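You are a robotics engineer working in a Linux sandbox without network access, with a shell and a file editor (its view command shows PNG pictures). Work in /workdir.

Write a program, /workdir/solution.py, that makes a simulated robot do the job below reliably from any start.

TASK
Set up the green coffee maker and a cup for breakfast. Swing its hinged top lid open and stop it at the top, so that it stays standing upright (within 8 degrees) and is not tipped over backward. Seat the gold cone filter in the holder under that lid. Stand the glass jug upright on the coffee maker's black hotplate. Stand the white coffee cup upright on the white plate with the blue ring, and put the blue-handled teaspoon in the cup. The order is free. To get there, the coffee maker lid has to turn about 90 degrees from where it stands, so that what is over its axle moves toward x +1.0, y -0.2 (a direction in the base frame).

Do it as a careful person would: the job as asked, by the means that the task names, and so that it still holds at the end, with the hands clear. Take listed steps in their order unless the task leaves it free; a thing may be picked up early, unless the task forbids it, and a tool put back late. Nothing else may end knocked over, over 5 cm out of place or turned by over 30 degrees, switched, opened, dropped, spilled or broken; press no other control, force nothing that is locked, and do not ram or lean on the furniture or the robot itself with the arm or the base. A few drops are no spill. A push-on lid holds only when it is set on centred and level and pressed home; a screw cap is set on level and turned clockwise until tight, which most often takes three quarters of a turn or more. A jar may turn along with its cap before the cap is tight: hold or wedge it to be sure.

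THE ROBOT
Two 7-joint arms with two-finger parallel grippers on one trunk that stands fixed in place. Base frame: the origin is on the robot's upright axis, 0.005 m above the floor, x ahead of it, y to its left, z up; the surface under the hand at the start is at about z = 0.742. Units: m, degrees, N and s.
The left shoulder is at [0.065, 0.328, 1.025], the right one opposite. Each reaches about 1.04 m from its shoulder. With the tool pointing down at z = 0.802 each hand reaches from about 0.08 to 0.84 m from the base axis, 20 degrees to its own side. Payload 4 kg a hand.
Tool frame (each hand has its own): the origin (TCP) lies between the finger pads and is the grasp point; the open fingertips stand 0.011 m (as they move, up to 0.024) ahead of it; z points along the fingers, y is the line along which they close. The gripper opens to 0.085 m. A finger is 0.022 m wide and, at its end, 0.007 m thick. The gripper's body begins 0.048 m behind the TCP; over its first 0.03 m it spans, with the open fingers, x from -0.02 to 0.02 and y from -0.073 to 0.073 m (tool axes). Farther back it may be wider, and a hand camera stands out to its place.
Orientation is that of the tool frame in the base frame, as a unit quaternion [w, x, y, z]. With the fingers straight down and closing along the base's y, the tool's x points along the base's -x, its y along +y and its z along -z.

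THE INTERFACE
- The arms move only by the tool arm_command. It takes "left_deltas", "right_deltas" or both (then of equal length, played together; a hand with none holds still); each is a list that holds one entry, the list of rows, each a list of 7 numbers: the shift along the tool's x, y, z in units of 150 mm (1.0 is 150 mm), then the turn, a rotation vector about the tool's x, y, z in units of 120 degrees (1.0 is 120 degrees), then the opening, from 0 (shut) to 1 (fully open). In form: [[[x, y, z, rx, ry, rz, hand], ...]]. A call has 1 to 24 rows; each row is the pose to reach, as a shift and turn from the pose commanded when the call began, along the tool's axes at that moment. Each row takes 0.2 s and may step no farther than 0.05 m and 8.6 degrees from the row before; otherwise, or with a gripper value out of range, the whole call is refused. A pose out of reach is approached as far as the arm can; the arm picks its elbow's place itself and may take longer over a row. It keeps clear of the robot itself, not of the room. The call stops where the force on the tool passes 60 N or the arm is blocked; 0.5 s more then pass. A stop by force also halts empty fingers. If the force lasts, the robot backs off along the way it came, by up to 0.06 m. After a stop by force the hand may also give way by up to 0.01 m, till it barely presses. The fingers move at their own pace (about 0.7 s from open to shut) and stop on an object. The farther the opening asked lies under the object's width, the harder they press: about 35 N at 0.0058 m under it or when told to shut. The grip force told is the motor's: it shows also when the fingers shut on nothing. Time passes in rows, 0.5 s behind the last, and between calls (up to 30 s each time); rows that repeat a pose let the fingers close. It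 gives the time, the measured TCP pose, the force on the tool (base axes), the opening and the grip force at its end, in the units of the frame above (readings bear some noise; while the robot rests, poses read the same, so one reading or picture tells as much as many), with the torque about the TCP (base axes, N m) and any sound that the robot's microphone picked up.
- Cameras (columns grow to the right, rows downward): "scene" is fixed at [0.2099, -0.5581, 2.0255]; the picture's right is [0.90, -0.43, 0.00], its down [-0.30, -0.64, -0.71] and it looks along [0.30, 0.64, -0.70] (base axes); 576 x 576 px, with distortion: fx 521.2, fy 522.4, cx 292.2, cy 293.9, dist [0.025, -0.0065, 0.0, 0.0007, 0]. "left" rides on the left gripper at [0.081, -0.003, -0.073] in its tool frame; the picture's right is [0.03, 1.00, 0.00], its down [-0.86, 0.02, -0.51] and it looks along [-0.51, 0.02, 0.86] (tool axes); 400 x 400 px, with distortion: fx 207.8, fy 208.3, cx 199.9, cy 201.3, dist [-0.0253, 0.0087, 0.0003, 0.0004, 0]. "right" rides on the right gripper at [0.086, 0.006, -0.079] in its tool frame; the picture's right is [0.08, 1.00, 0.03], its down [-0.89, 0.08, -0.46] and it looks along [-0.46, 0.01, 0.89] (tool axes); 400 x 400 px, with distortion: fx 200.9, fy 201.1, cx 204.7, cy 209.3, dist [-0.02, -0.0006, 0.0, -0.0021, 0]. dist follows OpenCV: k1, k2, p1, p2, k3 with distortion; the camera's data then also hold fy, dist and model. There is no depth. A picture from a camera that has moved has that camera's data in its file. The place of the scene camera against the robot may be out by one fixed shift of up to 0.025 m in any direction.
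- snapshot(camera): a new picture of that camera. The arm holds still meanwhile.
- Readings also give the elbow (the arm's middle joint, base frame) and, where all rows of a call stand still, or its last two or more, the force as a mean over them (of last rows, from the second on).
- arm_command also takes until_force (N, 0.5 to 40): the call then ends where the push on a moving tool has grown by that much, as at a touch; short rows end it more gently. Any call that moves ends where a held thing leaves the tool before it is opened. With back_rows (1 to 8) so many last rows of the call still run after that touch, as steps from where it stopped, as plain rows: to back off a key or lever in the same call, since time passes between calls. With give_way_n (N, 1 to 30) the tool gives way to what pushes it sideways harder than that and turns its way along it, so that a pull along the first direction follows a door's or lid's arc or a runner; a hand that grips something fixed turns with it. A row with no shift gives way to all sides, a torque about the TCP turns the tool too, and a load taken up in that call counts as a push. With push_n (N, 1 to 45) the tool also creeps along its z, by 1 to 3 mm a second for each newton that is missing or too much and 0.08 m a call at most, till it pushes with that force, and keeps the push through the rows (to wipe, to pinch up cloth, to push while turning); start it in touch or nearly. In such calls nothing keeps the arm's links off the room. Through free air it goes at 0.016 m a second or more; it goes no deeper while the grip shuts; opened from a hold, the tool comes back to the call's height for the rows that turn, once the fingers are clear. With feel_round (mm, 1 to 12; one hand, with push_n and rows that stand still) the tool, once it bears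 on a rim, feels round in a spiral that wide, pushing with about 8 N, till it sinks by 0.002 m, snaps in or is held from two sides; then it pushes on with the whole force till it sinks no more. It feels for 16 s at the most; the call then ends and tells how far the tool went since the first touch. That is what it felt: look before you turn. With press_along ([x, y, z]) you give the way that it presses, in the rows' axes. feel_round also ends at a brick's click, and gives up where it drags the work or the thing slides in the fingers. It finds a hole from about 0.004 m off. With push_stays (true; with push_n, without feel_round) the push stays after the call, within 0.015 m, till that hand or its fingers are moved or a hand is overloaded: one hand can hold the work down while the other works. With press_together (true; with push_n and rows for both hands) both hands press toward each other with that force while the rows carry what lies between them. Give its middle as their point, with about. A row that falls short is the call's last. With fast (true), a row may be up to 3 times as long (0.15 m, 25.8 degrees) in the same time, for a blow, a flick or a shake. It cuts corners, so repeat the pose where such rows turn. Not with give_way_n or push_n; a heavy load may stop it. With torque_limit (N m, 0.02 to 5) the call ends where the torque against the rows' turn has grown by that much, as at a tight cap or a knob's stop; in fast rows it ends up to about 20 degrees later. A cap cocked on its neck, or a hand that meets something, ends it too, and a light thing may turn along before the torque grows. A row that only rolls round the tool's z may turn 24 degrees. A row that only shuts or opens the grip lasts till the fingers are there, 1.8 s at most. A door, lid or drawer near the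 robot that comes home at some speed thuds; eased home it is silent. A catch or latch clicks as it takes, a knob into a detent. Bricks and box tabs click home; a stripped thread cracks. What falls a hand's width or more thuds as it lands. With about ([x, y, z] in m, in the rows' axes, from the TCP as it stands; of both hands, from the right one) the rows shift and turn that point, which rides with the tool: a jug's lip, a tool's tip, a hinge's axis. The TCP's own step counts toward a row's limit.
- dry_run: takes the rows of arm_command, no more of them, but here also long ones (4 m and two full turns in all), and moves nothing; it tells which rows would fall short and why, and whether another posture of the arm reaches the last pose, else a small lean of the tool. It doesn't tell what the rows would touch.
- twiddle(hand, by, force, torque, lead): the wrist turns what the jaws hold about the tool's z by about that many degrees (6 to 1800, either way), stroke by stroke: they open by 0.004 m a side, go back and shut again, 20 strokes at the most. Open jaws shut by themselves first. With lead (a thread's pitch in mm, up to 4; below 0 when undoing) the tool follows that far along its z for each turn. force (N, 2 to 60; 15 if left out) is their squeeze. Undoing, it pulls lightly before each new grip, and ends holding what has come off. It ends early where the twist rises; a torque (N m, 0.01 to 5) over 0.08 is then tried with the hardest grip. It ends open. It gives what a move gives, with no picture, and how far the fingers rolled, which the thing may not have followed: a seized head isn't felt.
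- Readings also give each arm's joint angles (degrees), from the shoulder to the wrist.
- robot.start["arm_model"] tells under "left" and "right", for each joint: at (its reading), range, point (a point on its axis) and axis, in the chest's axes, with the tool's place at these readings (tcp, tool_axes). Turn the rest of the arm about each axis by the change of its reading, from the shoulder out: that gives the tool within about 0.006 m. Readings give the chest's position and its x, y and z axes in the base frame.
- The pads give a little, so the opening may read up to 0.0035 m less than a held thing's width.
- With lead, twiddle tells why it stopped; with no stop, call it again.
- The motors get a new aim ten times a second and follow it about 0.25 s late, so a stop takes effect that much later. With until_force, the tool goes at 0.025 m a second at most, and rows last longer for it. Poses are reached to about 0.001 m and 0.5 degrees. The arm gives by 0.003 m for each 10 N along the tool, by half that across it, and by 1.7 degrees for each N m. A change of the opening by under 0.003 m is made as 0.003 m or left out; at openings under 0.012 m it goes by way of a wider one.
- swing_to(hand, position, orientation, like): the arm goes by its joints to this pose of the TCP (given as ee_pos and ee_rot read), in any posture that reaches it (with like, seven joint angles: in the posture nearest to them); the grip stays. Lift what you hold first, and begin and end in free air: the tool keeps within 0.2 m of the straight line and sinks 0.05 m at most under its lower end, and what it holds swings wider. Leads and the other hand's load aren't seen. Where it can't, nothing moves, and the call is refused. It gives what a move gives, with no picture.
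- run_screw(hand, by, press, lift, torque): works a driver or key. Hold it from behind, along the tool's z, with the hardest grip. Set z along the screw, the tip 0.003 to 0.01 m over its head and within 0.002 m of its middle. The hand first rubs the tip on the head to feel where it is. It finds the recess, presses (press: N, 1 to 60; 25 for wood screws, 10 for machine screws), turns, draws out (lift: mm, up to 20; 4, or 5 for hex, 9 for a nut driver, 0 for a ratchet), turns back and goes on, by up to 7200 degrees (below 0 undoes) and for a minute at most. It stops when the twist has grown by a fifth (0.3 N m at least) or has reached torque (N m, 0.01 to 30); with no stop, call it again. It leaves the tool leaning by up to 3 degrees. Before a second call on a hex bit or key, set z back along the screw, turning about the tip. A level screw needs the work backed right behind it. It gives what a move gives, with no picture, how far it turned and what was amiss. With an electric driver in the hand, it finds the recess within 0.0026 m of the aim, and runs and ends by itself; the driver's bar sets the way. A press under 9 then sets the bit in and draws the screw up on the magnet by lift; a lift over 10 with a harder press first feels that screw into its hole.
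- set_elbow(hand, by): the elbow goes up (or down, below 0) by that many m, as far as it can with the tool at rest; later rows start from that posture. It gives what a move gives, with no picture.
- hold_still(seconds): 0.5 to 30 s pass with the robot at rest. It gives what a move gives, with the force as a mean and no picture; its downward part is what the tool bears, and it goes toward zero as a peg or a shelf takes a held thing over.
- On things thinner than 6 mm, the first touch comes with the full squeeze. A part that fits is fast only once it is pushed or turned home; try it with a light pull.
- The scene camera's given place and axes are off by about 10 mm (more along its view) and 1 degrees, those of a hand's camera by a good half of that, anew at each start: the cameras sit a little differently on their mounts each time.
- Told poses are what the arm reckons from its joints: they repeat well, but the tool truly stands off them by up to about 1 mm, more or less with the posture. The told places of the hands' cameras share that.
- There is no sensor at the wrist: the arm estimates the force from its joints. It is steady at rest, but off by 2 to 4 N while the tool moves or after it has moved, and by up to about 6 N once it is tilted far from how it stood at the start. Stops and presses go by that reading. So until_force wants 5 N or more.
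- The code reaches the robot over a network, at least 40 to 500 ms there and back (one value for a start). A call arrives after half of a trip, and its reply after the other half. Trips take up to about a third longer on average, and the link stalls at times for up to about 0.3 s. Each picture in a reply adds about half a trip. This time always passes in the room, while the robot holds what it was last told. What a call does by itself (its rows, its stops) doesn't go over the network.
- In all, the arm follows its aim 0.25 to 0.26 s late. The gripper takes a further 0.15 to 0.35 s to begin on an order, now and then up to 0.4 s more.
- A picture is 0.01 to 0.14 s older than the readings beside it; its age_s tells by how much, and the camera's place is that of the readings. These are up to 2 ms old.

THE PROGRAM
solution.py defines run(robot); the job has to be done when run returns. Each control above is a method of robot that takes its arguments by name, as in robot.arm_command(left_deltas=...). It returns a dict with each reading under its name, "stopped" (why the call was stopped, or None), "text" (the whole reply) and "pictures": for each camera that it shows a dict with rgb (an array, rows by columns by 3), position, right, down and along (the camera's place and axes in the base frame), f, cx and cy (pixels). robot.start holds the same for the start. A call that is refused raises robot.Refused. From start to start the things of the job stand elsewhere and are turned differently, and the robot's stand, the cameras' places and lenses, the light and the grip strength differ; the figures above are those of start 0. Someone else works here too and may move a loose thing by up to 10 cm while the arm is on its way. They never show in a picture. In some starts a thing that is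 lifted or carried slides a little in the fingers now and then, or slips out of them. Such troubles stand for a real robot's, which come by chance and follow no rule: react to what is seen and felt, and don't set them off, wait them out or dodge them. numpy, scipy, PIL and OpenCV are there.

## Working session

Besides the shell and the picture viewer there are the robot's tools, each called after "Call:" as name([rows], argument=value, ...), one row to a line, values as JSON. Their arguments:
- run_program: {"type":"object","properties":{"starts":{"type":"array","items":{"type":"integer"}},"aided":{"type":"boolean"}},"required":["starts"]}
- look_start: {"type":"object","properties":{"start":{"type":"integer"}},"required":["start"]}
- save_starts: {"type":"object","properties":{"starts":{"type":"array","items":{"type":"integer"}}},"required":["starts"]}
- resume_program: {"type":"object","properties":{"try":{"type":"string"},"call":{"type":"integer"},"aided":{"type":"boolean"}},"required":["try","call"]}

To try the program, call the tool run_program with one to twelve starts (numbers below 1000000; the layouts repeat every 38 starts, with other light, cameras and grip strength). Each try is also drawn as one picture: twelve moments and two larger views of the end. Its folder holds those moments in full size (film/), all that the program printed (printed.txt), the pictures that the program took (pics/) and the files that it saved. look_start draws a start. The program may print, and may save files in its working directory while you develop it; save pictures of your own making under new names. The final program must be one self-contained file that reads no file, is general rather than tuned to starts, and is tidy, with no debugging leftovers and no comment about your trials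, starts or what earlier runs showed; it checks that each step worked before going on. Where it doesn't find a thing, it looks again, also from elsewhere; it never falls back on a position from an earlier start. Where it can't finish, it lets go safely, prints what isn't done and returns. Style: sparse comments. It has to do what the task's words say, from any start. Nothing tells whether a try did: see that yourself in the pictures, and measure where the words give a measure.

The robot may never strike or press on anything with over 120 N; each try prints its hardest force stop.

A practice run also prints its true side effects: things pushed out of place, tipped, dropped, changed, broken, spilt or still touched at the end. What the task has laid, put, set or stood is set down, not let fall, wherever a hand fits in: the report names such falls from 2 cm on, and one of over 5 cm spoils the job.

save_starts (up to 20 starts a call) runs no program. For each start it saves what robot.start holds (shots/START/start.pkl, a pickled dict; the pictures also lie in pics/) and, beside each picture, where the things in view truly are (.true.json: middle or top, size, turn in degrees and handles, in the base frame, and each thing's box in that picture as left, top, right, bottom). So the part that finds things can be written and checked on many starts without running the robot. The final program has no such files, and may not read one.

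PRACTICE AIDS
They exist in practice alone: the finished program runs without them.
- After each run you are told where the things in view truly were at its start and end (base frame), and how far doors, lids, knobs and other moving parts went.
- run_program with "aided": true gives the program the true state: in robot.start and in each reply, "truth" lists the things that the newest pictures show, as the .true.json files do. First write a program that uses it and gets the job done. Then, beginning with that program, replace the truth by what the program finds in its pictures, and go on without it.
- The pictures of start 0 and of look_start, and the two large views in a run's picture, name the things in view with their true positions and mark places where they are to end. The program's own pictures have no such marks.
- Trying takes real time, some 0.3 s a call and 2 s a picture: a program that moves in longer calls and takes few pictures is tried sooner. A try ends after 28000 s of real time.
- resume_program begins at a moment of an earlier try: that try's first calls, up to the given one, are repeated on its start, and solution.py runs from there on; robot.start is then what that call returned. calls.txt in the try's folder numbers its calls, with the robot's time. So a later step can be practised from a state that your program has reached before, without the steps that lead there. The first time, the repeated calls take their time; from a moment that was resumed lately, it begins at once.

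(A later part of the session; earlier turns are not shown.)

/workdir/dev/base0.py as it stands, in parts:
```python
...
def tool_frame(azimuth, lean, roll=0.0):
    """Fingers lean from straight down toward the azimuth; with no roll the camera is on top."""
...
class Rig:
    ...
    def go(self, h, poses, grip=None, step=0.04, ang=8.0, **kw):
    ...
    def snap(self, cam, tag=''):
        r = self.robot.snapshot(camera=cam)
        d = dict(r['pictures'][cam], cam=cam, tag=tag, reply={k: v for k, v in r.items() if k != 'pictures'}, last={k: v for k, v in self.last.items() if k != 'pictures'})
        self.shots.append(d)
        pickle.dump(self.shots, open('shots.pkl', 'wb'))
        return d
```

```bash
cd /workdir; ls -R runs/003_start0; cut -c1-900 runs/003_start0/printed.txt; cat runs/003_start0/calls.txt | cut -c1-200; cat > dev/mont.py <<'E'
import sys,pickle,cv2,numpy as np
def montage(ims,out,cols=3,size=600,labels=None):
    o=[]
    for k,im in enumerate(ims):
        im=cv2.resize(np.ascontiguousarray(im[:,:,::-1]),(size,size),interpolation=cv2.INTER_CUBIC)
        cv2.putText(im,str(labels[k] if labels else k),(5,20),0,.6,(0,0,255),2); o.append(im)
    while len(o)%cols: o.append(o[0]*0)
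    cv2.imwrite(out,np.vstack([np.hstack(o[r:r+cols]) for r in range(0,len(o),cols)]))
if __name__=='__main__':
    S=pickle.load(open(sys.argv[1]+'/shots.pkl','rb'))
    idx=eval(sys.argv[2]) if len(sys.argv)>2 and sys.argv[2]!='all' else range(len(S))
    montage([S[i]['rgb'] for i in idx],'/workdir/dev/a.png',int(sys.argv[3]) if len(sys.argv)>3 else 3,int(sys.argv[4]) if len(sys.argv)>4 else 600,[f"{i} {S[i]['cam']} {S[i]['tag']}" for i in idx])
E
python3 dev/mont.py runs/003_start0 "[0,1,3,4,5,6,7,8,9]"
```

```text
runs/003_start0:
calls.txt
film
film.png
pics
printed.txt
shots.pkl
solution.py

runs/003_start0/film:
00_0s.png
01_6s.png
02_6s.png
03_12s.png
04_13s.png
05_19s.png
06_19s.png
07_26s.png
08_26s.png
09_33s.png
10_33s.png
11_34s.png

runs/003_start0/pics:
000_left.json
000_left.png
000_right.json
000_right.png
000_scene.json
000_scene.png
008_right.json
008_right.png
009_left.json
009_left.png
010_scene.json
010_scene.png
012_right.json
012_right.png
015_right.json
015_right.png
019_left.json
019_left.png
020_scene.json
020_scene.png
022_left.json
022_left.png
025_left.json
025_left.png
026_right.json
026_right.png
['Refused', 'start']
right t 3.1 p [ 0.3701 -0.3299  1.2002] err [0.1 0.1 0.2] [ 0.1 -0.1  0. ] F [-0.3, 1.7, 0.6] w 0.0852 0.0 q [94.9, -13.0, 76.8, 79.4, 13.1, 103.4, 74.5] None []
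time: 3.1
left_ee_pos: [0.3738, 0.3357, 1.1289]
left_ee_rot: [0.0, -0.001, 1.0, 0.0]
left_ft_force: [0.0, 0.2, -0.2]
left_moment: [0.07, -0.1, -0.1]
left_grip_width: 0.0852
left_gripper_force: 0.1
left_joint angles: [109.1, -33.3, 66.6, 92.8, 30.8, 100.2, 139.5]
left_elbow: [0.1421, 0.5411, 1.3802]
right_ee_pos: [0.3701, -0.3299, 1.2002]
right_ee_rot: [0.0, 0.707, 0.707, -0.001]
right_ft_force: [-0.3, 1.7, 0.6]
right_moment: [-0.47, -0.09, 0.06]
right_grip_width: 0.0852
right_gripper_force: 0.0
right_joint angles: [94.9, -13.0, 76.8, 79.4, 13.1, 103.4, 74.5]
right_elbow: [0.0781, -0.417, 1.4359]
right joints allow a turn about the tool's z of: [260.0, -130.0]
chest position: [-0.0001, 0.0002, 1.0249]
chest axes: [[1.0, 0.0, 0.0], [0.0, 1.0, 0.0], [0.0, 0.0, 1.0]] dict_keys(['stopped', 'text', 'time', 'left_ee_pos', 'left_ee_rot', 'left_ft_force', 'left_moment', 'left_grip_width', 'left_gripper_force', 'left_joint angles', 'left_elbow', 'right_ee_pos', 'right_ee_rot', 'right_ft_force', 'right_moment', 'right_grip_width', 'right_gripper_force', 'right_joint angles', 'right_elbow', "right joints allow a turn about the tool's z of", 'chest position', 'chest axes', 'truth', 'pictures'])
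left t 6.4 p [0.37 0.33 1.2 ] err [0. 0. 0.] [ 0.1 -0.1  0.2] F [1.2, 1.2, 2.2] w 0.0852 0.0 q [86.1, -7.9, 76.0, 79.6, 7.9, 102.1, 81.6] None []
{'stopped': None, 'text': 'right hand would fall short: row 2 (row 2: joint 6 at its end (1 is at the shoulder); short by 0.521 m and 0.0 degrees; no clear posture reaches the last pose from here)', 'right hand would fall short': 'row 2 (row 2: joint 6 at its end (1 is at the shoulder); short by 0.521 m and 0.0 degrees; no clear posture reaches the last pose from here)', 'truth': [{'name': 'coffee maker lid', 'centre': [0.665, 0.072, 1.208], 'handles': [[0.527, 0.094, 1.207]], 'moves': 'turns', 'axis': [0.16, 0.99, 0.0], 'pivot': [0.795, 0.051, 1.207], 'now': -0.0, 'shut_open': [0.0, 100.0]}, {'name': 'coffee filter', 'centre': [0.38, -0.137, 0.949], 'size': [0.126, 0.12, 0.108], 'yaw': 175.0, 'tilt': 0, 'foot_top_z': [0.895, 1.003], 'handles': [[0.38, -0.137, 0.999]]}, {'name': 'coffee jug', 'centre': [0.42, 0.251, 0.965], 'size': [0.173, 0.124, 0.139], 'yaw': 145.0, 'tilt': 0, 'foot_to
right t 9.3 p [ 0.4207 -0.25    1.2002] err [0.7 0.  0.2] [-0.   0.1  0.1] F [0.1, 0.4, 1.5] w 0.0852 0.0 q [52.7, -24.8, 32.1, 106.2, 6.6, 55.4, 9.7] None []
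left t 12.0 p [0.3801 0.2702 1.2002] err [0.1 0.2 0.2] [-0.1  0.2 -0. ] F [2.3, 1.3, -1.3] w 0.0852 0.0 q [44.1, -29.9, 26.3, 109.0, 4.5, 58.6, 12.7] None []
{'stopped': None, 'text': 'taken', 'taken': '', 'truth': [{'name': 'coffee maker lid', 'centre': [0.665, 0.072, 1.208], 'handles': [[0.527, 0.094, 1.207]], 'moves': 'turns', 'axis': [0.16, 0.99, 0.0], 'pivot': [0.795, 0.051, 1.207], 'now': -0.0, 'shut_open': [0.0, 100.0]}, {'name': 'coffee filter', 'centre': [0.38, -0.137, 0.949], 'size': [0.126, 0.12, 0.108], 'yaw': 175.0, 'tilt': 0, 'foot_top_z': [0.895, 1.003], 'handles': [[0.38, -0.137, 0.999]]}, {'name': 'coffee jug', 'centre': [0.42, 0.251, 0.965], 'size': [0.173, 0.124, 0.139], 'yaw': 145.0, 'tilt': 0, 'foot_top_z': [0.895, 1.035], 'handles': [[0.361, 0.292, 0.975]]}, {'name': 'coffee maker hotplate', 'top': [0.617, 0.08, 0.925], 'size': [0.12, 0.12], 'yaw': -99.0}, {'name': 'coffee cup', 'centre': [0.679, -0.098, 0.921], 'size': [0.09, 0.061, 0.052], 'yaw': 38.0, 'tilt': 0, 'foot_top_z': [0.895, 0.947]}, {'name': 'side plate', 'c
right t 16.1 p [ 0.5802 -0.2004  1.1195] err [ 0.2 -0.4 -0.5] [ 0.3 -0.1 -0. ] F [-1.0, 0.9, 1.6] w 0.0852 0.0 q [132.6, -36.8, 104.2, 78.7, 9.0, 67.2, 50.9] None []
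right t 19.2 p [ 0.4002 -0.0497  1.1995] err [ 0.2  0.3 -0.5] [ 0.1 -0.   0.1] F [-0.6, -0.9, 1.5] w 0.0852 0.0 q [62.7, -18.9, 20.2, 116.5, 5.5, 26.3, 1.0] None []
right t 22.3 p [ 0.3997 -0.1003  1.2507] err [-0.3 -0.3  0.7] [-0.1  0.3 -0. ] F [0.7, 0.9, -1.1] w 0.0852 0.0 q [45.5, 17.2, 20.1, 48.2, -6.3, 115.2, -28.9] None []
left t 25.5 p [0.3991 0.1498 1.3004] err [-0.9 -0.2  0.4] [-0.1 -0.   0.1] F [2.6, -2.4, -0.2] w 0.0852 0.1 q [124.5, -95.3, 54.0, 120.6, 2.6, 20.9, 61.5] None []
right t 29.7 p [ 0.4002 -0.1001  1.2501] err [ 0.2 -0.1  0.1] [-0.2  0.  -0.2] F [0.7, 1.3, -0.2] w 0.0852 0.0 q [37.6, 17.2, 6.4, 47.8, -2.0, 115.0, 57.8] None []
right t 33.2 p [ 0.4003 -0.1     1.25  ] err [0.3 0.  0. ] [ 0.  0. -0.] F [0.6, 0.5, 0.4] w 0.0 25.6 q [37.5, 17.3, 6.4, 47.7, -2.0, 115.1, 57.7] None []
1 3.1 s arm_command
2 6.4 s arm_command
3 6.7 s dry_run
4 9.3 s arm_command
5 12.0 s arm_command
6 12.3 s snapshot
7 12.8 s snapshot
8 13.4 s snapshot
9 16.1 s arm_command
10 16.4 s snapshot
11 19.2 s arm_command
12 19.5 s snapshot
13 22.3 s arm_command
14 25.5 s arm_command
15 25.9 s snapshot
16 26.3 s snapshot
17 29.7 s arm_command
18 30.0 s snapshot
19 33.2 s arm_command
20 33.6 s snapshot
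21 34.1 s snapshot
```

View /workdir/dev/a.png

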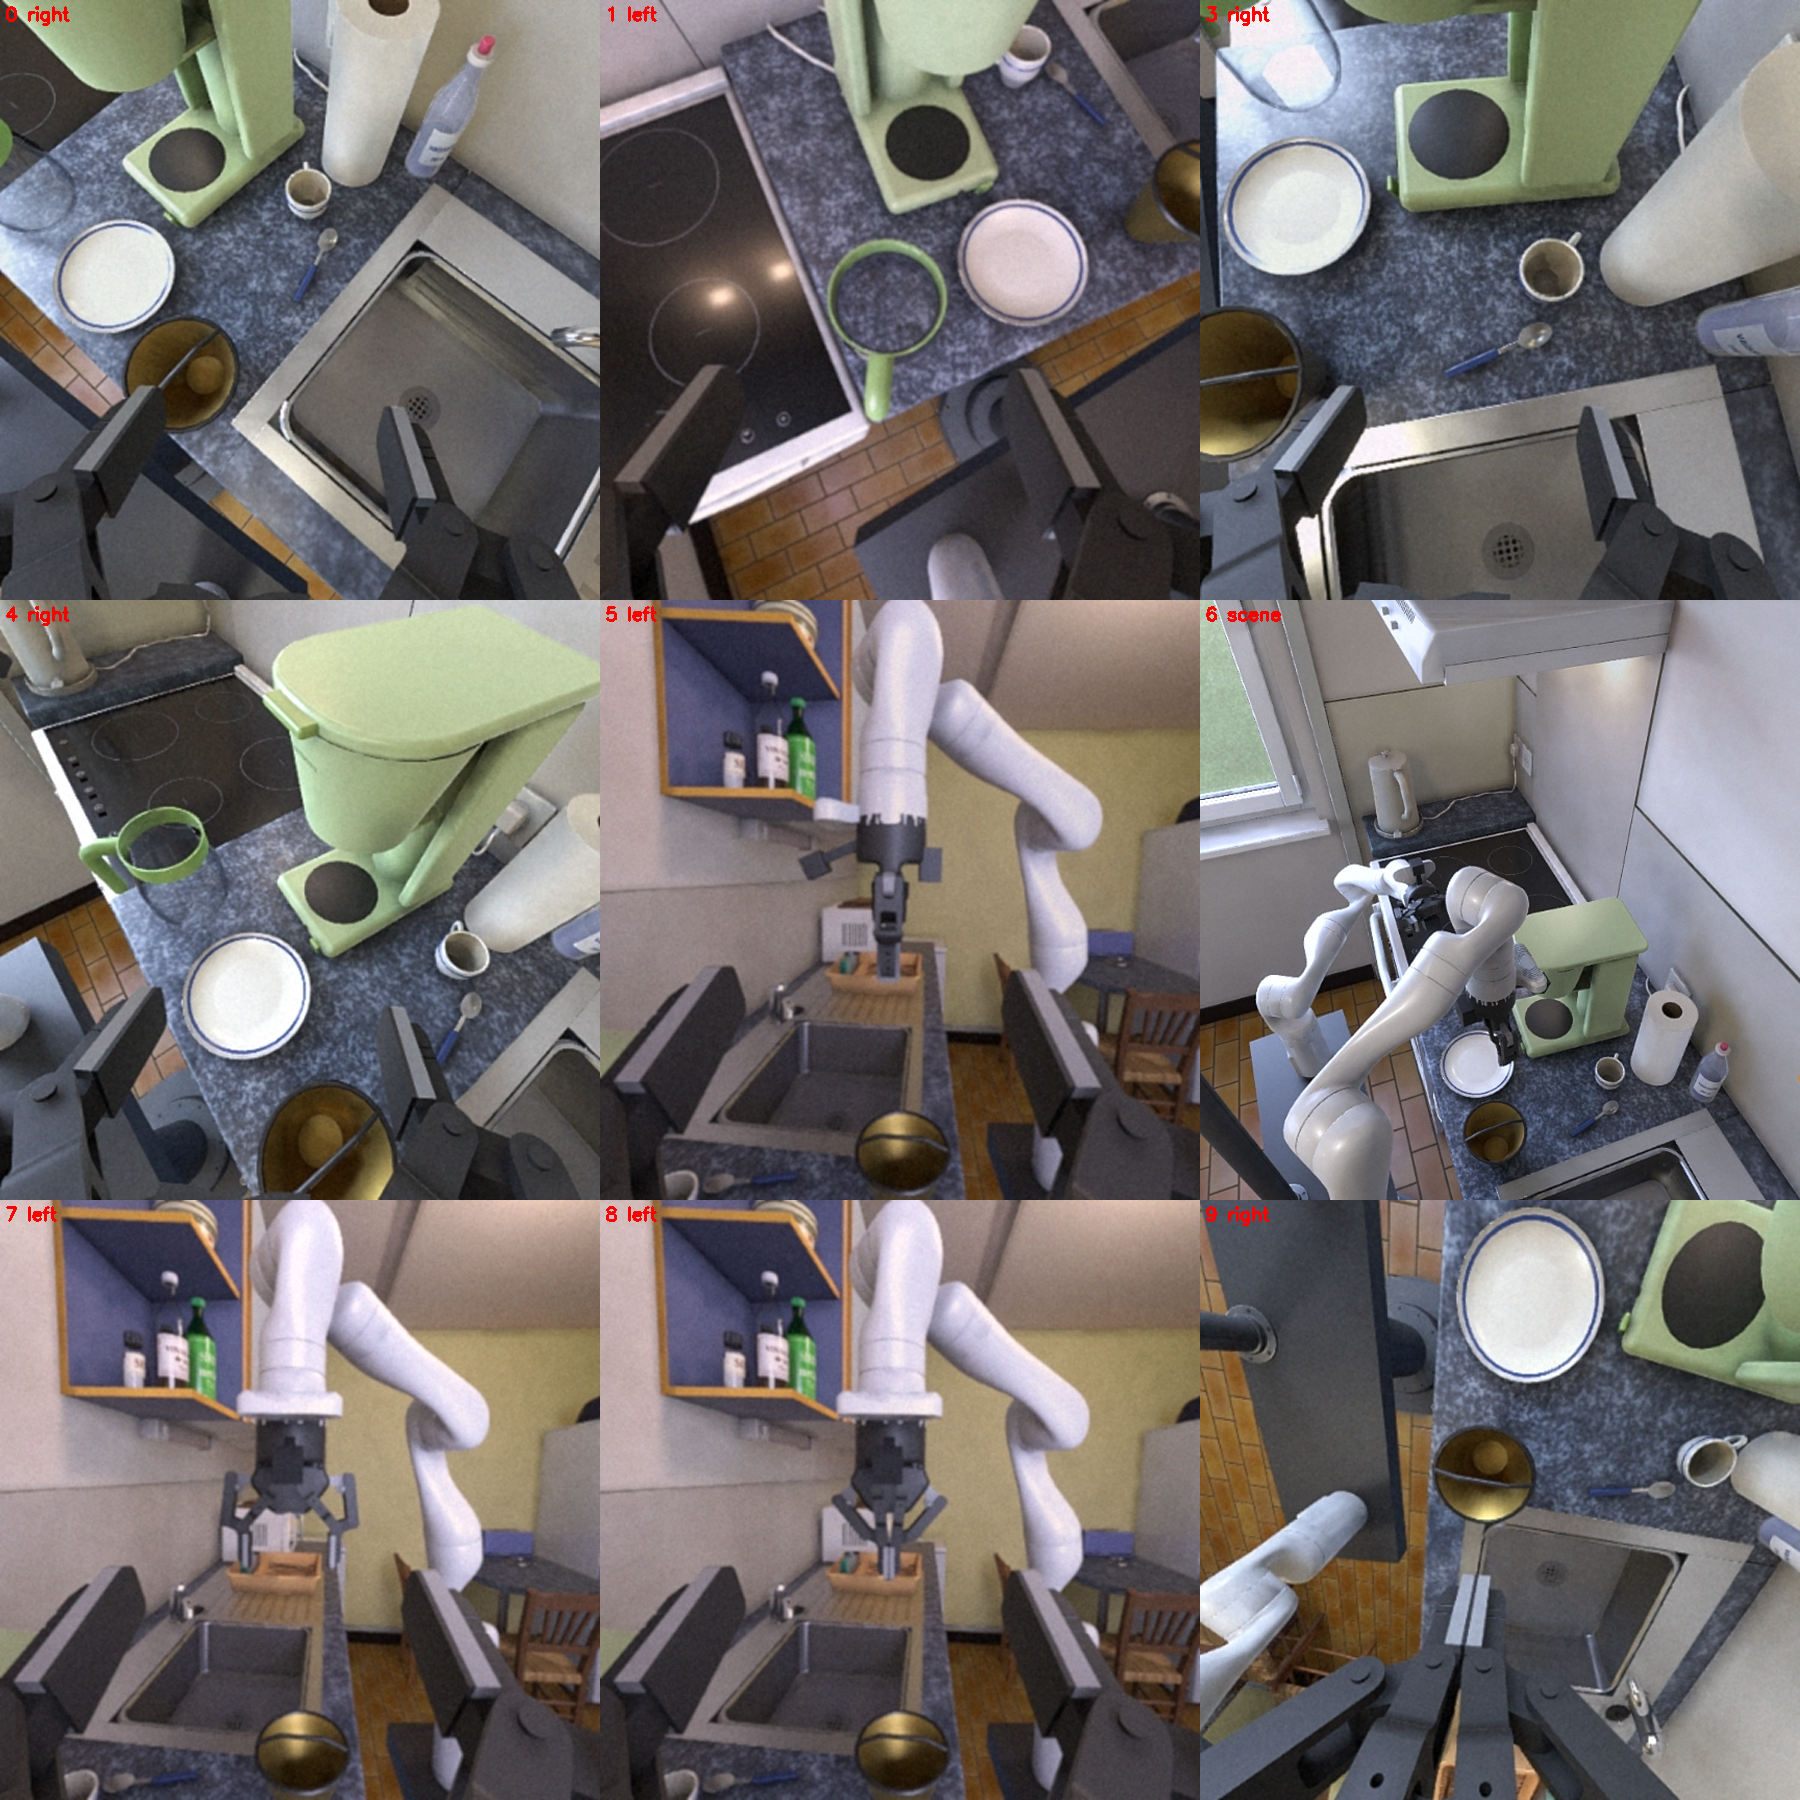

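```bash
cd /workdir/dev; cat > vis.py <<'E'
import numpy as np,cv2,pickle
def proj(d,P):
    A=np.array([d['right'],d['down'],d['along']]); q=(np.asarray(P,float)-d['position'])@A.T
    x,y=q[...,0]/q[...,2],q[...,1]/q[...,2]; k1,k2,p1,p2,k3=d['dist']; r=x*x+y*y; g=1+k1*r+k2*r*r
    return np.stack([d['f']*(x*g+2*p1*x*y+p2*(r+2*x*x))+d['cx'],d['fy']*(y*g+p1*(r+2*y*y)+2*p2*x*y)+d['cy']],-1)
def plane(d,o,a,b,ra,rb,res=.0005,grid=.02,pf=None):
    A,B=np.meshgrid(np.arange(*ra,res),np.arange(rb[1],rb[0],-res))
    P=np.array(o)+A[...,None]*np.array(a)+B[...,None]*np.array(b)
    uv=(pf(P) if pf else proj(d,P)).astype(np.float32)
    im=cv2.remap(np.ascontiguousarray(d['rgb'][:,:,::-1]),uv[...,0],uv[...,1],cv2.INTER_CUBIC)
    ov=im.copy()
    for v in np.arange(np.ceil(ra[0]/grid-1e-6),ra[1]/grid)*grid:
        c=int(round((v-ra[0])/res)); cv2.line(ov,(c,0),(c,9999),(0,255,255),1)
    for v in np.arange(np.ceil(rb[0]/grid-1e-6),rb[1]/grid)*grid:
        c=int(round((rb[1]-v)/res)); cv2.line(ov,(0,c),(9999,c),(0,255,255),1)
    im=cv2.addWeighted(im,.7,ov,.3,0)
    for v in np.arange(np.ceil(ra[0]/grid-1e-6),ra[1]/grid)*grid:
        cv2.putText(im,'%d'%round(v*1000),(int((v-ra[0])/res)-8,12),0,.35,(0,0,255),1)
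    for v in np.arange(np.ceil(rb[0]/grid-1e-6),rb[1]/grid)*grid:
        cv2.putText(im,'%d'%round(v*1000),(0,int((rb[1]-v)/res)+4),0,.35,(0,0,255),1)
    return im
E
python3 -c "
from vis import *
S=pickle.load(open('../runs/003_start0/shots.pkl','rb'))
cv2.imwrite('a.png',np.hstack([plane(S[i],[.4,-.1,1.25],[1,0,0],[0,0,1],(-.14,.14),(-.05,.38)) for i in (5,7,8)]))
"
```

```text
(no output)
```

View /workdir/dev/a.png

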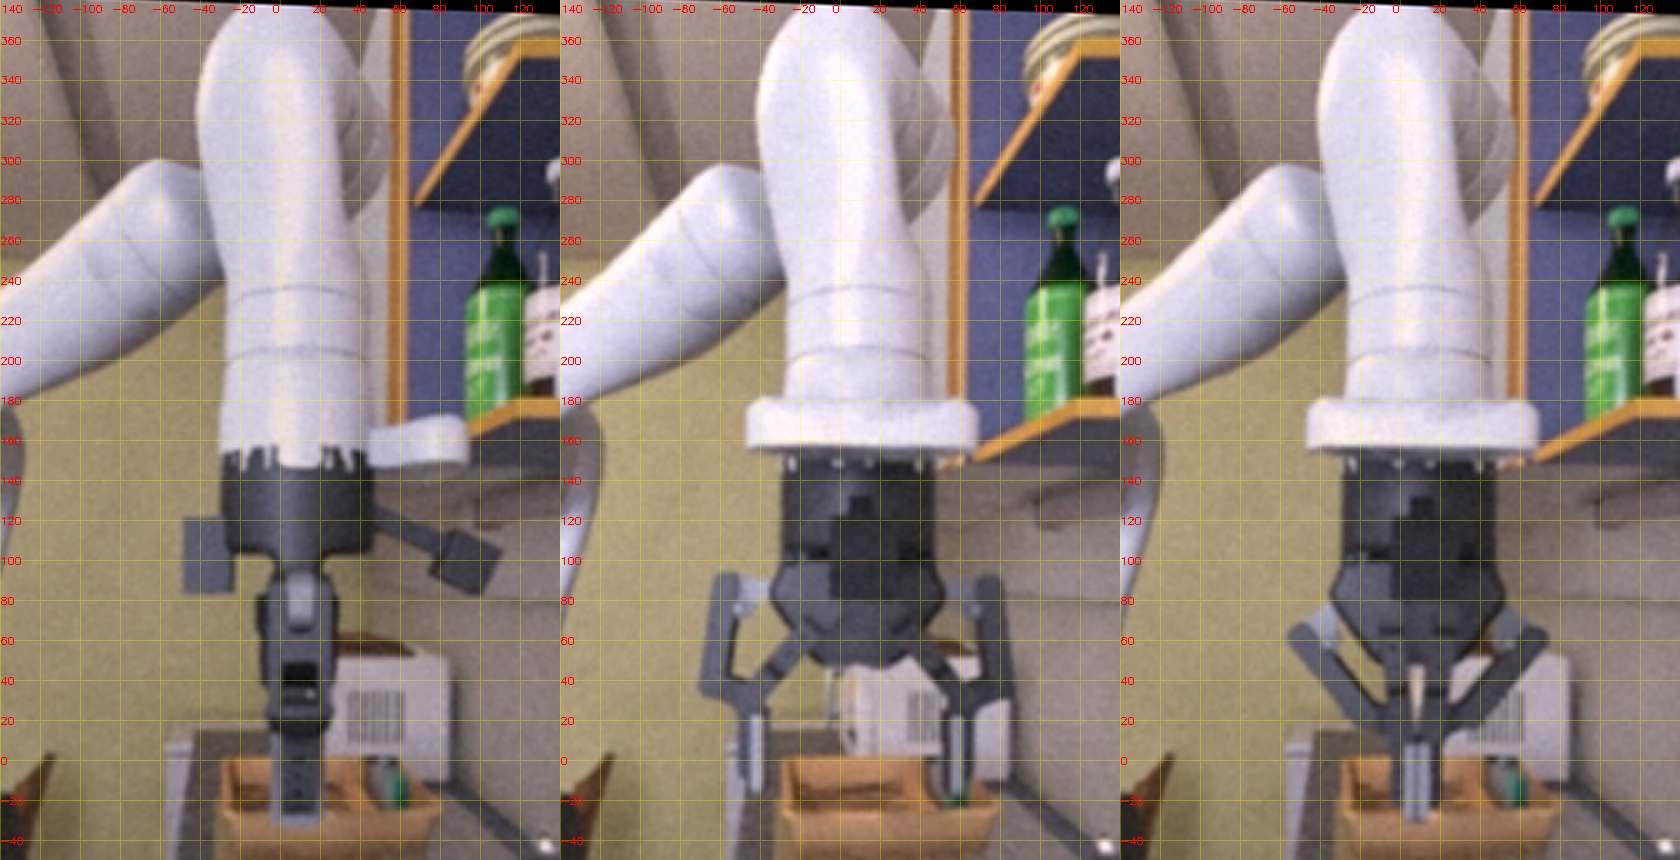

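```bash
cd /workdir/dev; cat > e2.py <<'E'

def run(robot):
    g = Rig(robot)
    g.go('right', [([.37, -.33, 1.2], tool_frame(90, 0)), ([.42, -.25, 1.2], tool_frame(30, 40))]); g.snap('right')
    g.go('left', [([.37, .33, 1.2], tool_frame(-90, 0)), ([.38, .27, 1.2], tool_frame(-30, 40))]); g.snap('left')
    g.go('right', [([.58, -.2, 1.12], tool_frame(100, 35))]); g.snap('right')
    g.go('right', [([.60, -.17, 1.02], tool_frame(40, 30))]); g.snap('right')
    g.go('right', [([.66, -.13, 1.0], tool_frame(81, 30))]); g.snap('right')
    g.go('right', [([.62, -.22, 1.05], tool_frame(70, 60)),([.62, -.2, .96], tool_frame(60, 88))]); g.snap('right')
    g.go('right', [([.62, -.22, 1.05], tool_frame(60, 88)), ([.4, -.26, 1.05], tool_frame(90, 88)), ([.38, -.26, .96], tool_frame(90, 88))]); g.snap('right')
    g.go('right', [([.4, -.26, 1.1], tool_frame(90, 80)), ([.38, -.2, 1.08], tool_frame(90, 20))]); g.snap('right')
    g.go('right', [([.45, -.2, 1.15], tool_frame(81, 60)), ([.50, -.06, 1.13], tool_frame(81, 100))]); g.snap('right')
    g.go('right', [([.45, -.2, 1.15], tool_frame(81, 60)), ([.42, -.25, 1.2], tool_frame(30, 40))])
    g.go('left', [([.42, .05, 1.12], tool_frame(-60, 35))]); g.snap('left')
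    g.go('left', [([.44, .28, 1.10], tool_frame(-90, 20))]); g.snap('left')
    g.go('left', [([.55, .42, 1.10], tool_frame(-110, 60)), ([.52, .36, .96], tool_frame(-125, 88))]); g.snap('left')
    g.go('left', [([.62, .36, 1.0], tool_frame(-99, 88)), ([.645, .27, 1.0], tool_frame(-99, 95))]); g.snap('left')
    g.go('left', [([.69, .30, 1.15], tool_frame(-99, 105))]); g.snap('left')
    g.go('left', [([.45, .30, 1.2], tool_frame(-60, 70)), ([.47, .103, 1.28], tool_frame(-9, 45))]); g.snap('left')
    g.go('left', [([.42, .11, 1.15], tool_frame(-20, 85))]); g.snap('left')
    g.snap('scene')
E
cat base0.py e2.py > ../solution.py
```

```text
(no output)
```

Call:
run_program(starts=[0], aided=true)

```text
start 0: the program ran to its end; ended at 63 s after 34 calls; force stops 0; side effects: none; picture: runs/004_start0/film.png
truly, at the start (base frame, m): coffee maker lid middle [0.665, 0.072, 1.208], turned to -0.0 degrees (shut 0.0, open 100.0); coffee filter middle [0.38, -0.137, 0.949], turned 175.0 degrees; coffee jug middle [0.42, 0.251, 0.965], turned 145.0 degrees; coffee maker hotplate top [0.617, 0.08, 0.925], turned -99.0 degrees; coffee cup middle [0.679, -0.098, 0.921], turned 38.0 degrees; side plate middle [0.418, 0.052, 0.905], turned -79.0 degrees; teaspoon middle [0.597, -0.169, 0.899], turned 9.0 degrees; coffee cup1 top [0.668, -0.106, 0.899], turned 38.0 degrees; hob plus key middle [0.394, 0.421, 0.867], slid to -0.0 (shut 0.0, open 0.002); hob minus key middle [0.399, 0.471, 0.867], slid to -0.0 (shut 0.0, open 0.002); small front ring key middle [0.407, 0.56, 0.867], slid to -0.0 (shut 0.0, open 0.002); large back ring key middle [0.413, 0.622, 0.867], slid to -0.0 (shut 0.0, open 0.002); oven temperature dial middle [0.331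, 0.463, 0.763], turned to 0.0 degrees (shut 0.0, open 300.0); tap spout middle [0.679, -0.537, 0.988], turned to 0.0 degrees (shut -20.0, open 75.0); coffee maker switch middle [0.53, 0.041, 0.911], turned to -10.0 degrees (shut -10.0, open 10.0); coffee maker middle [0.665, 0.072, 1.048], turned -99.0 degrees
truly, at the end (base frame, m): coffee maker lid middle [0.665, 0.072, 1.208], turned to -0.0 degrees (shut 0.0, open 100.0); coffee filter middle [0.38, -0.137, 0.949], turned 175.0 degrees; coffee jug middle [0.42, 0.251, 0.965], turned 145.0 degrees; coffee maker hotplate top [0.617, 0.08, 0.925], turned -99.0 degrees; coffee cup middle [0.679, -0.098, 0.921], turned 38.0 degrees; side plate middle [0.418, 0.052, 0.905], turned -79.0 degrees; teaspoon middle [0.597, -0.169, 0.899], turned 9.0 degrees; coffee cup1 top [0.668, -0.106, 0.899], turned 38.0 degrees; coffee maker switch middle [0.53, 0.041, 0.911], turned to -10.0 degrees (shut -10.0, open 10.0); coffee maker middle [0.665, 0.072, 1.048], turned -99.0 degrees; utensil drawer middle [0.533, 0.033, 0.768], slid to 0.0 (shut 0.0, open 0.384); kitchen roll middle [0.786, -0.115, 1.003], turned -90.0 degrees; coffee maker plug middle [0.9, -0.017, 0.985], turned -95.0 degrees; coffee maker cord middle [0.87, 0.097, 0.905]; tap spout middle [0.679, -0.537, 0.988], turned to 0.0 degrees (shut -20.0, open 75.0); washing-up liquid cap middle [0.843, -0.213, 1.077], turned -46.0 degrees
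truly, parts that move: coffee maker lid turns from 0 (shut) to 100 (open) degrees: -0 at the start, -0 to -0 on the way, -0 at the end; hob plus key slides from 0 (shut) to 2 (open) mm: -0 at the start, -0 to -0 on the way, -0 at the end; hob minus key slides from 0 (shut) to 2 (open) mm: -0 at the start, -0 to -0 on the way, -0 at the end; small front ring key slides from 0 (shut) to 2 (open) mm: -0 at the start, -0 to -0 on the way, -0 at the end; large back ring key slides from 0 (shut) to 2 (open) mm: -0 at the start, -0 to -0 on the way, -0 at the end; oven temperature dial turns from 0 (shut) to 300 (open) degrees: 0 at the start, 0 to 0 on the way, 0 at the end; tap spout turns from -20 (shut) to 75 (open) degrees: 0 at the start, 0 to 0 on the way, 0 at the end; coffee maker switch turns from -10 (shut) to 10 (open) degrees: -10 at the start, -10 to -10 on the way, -10 at the end
right t 13.8 p [ 0.5806 -0.1999  1.1199] err [ 0.6  0.1 -0.1] [ 0.2  0.1 -0.1] F [-1.0, -1.0, -0.6] w 0.0852 0.0 q [145.8, -51.9, 98.0, 56.5, 19.5, 94.0, 70.1] None []
right t 16.7 p [ 0.6001 -0.1702  1.0201] err [ 0.1 -0.2  0.1] [ 0.1 -0.1 -0. ] F [0.3, 1.0, 1.4] w 0.0852 0.1 q [146.3, -28.7, 121.5, 96.7, 18.8, 40.0, 13.2] None []
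right t 19.3 p [ 0.66   -0.1295  0.9999] err [ 0.   0.5 -0.1] [ 0.1 -0.3 -0.2] F [-0.5, -1.3, 0.8] w 0.0852 0.0 q [155.5, -55.1, 110.7, 65.0, 27.0, 69.3, 52.1] None []
right t 22.2 p [ 0.6204 -0.2001  0.9612] err [ 0.4 -0.1  1.2] [-0.3  0.1 -0.2] F [-2.3, -0.9, 0.4] w 0.0852 0.2 q [115.9, -99.7, 92.9, 111.6, 23.1, 12.5, 77.3] None []
right t 25.9 p [ 0.3797 -0.2604  0.9595] err [-0.3 -0.4 -0.5] [ 0.1  0.3 -0. ] F [-2.0, -0.7, 2.3] w 0.0852 0.0 q [96.3, -104.5, 89.8, 116.9, 19.1, 58.2, 81.0] None []
right t 29.6 p [ 0.3804 -0.1999  1.0804] err [0.4 0.1 0.4] [0.1 0.  0.1] F [-0.6, 0.1, -0.3] w 0.0852 0.1 q [113.4, -31.8, 74.8, 103.0, 15.4, 73.4, 49.5] None []
right t 33.3 p [ 0.4999 -0.0602  1.1301] err [-0.1 -0.2  0.1] [0.1 0.2 0.2] F [-1.2, -0.8, 2.0] w 0.0852 0.0 q [130.4, -95.2, 76.9, 118.1, 13.6, 13.2, 72.0] None []
right t 37.2 p [ 0.4206 -0.2504  1.1994] err [ 0.6 -0.4 -0.6] [-0.   0.2  0.1] F [-0.8, -0.4, 1.2] w 0.0852 0.1 q [53.0, -25.0, 32.3, 106.5, 6.9, 55.1, 9.5] None []
left t 39.3 p [0.4199 0.0489 1.1202] err [-0.1 -1.1  0.2] [ 0.1 -0.4  0.1] F [0.5, 1.6, -0.7] w 0.0852 0.1 q [68.5, -2.5, 42.0, 104.9, -22.4, 49.5, 44.6] None []
left t 41.9 p [0.4397 0.2806 1.1   ] err [-0.3  0.6  0. ] [-0.1  0.4 -0. ] F [0.9, -0.2, 1.4] w 0.0852 0.1 q [37.0, 14.1, 59.3, 90.3, -30.9, 91.0, 114.3] None []
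left t 46.8 p [0.539  0.4057 1.1002] err [ 19.   45.7 140.2] [ 16.4 -32.   -6.1] F [1.0, -0.5, -0.4] w 0.0852 0.0 q [-45.5, 62.0, -65.9, 39.4, -0.7, 117.4, 99.1] None []
left t 49.5 p [0.6784 0.3356 1.1312] err [ 33.4  65.6 131.2] [ 15.7 -30.8  10.5] F [1.4, 0.5, 0.1] w 0.0852 0.1 q [-45.1, 62.6, -68.4, 45.6, -9.5, 85.6, 96.6] None []
left t 51.7 p [0.6868 0.2934 1.2861] err [ -3.2  -6.6 136.1] [ 13.6 -31.1  13. ] F [0.9, 0.0, -0.6] w 0.0852 0.0 q [-31.5, 60.4, -70.7, 18.0, -15.9, 100.2, 82.6] None []
left t 58.6 p [0.5264 0.0171 1.243 ] err [ 56.4 -85.9 -37. ] [33.5  9.2 10.3] F [0.4, 0.0, 0.8] w 0.0852 0.0 q [-104.5, -26.7, -154.6, 69.1, 53.0, 78.9, -55.9] None []
left t 61.7 p [0.4973 0.079  1.1212] err [ 77.3 -31.  -28.8] [19.   3.1 30.6] F [3.4, -0.9, 0.1] w 0.0852 0.1 q [-91.8, -30.2, -138.2, 137.3, 128.6, 65.9, -146.9] None []
```

```bash
cd /workdir; python3 dev/mont.py runs/004_start0 "[3,4,5,6,7,8,9,10,11,12,14,15]" 4 500
```

```text
(no output)
```

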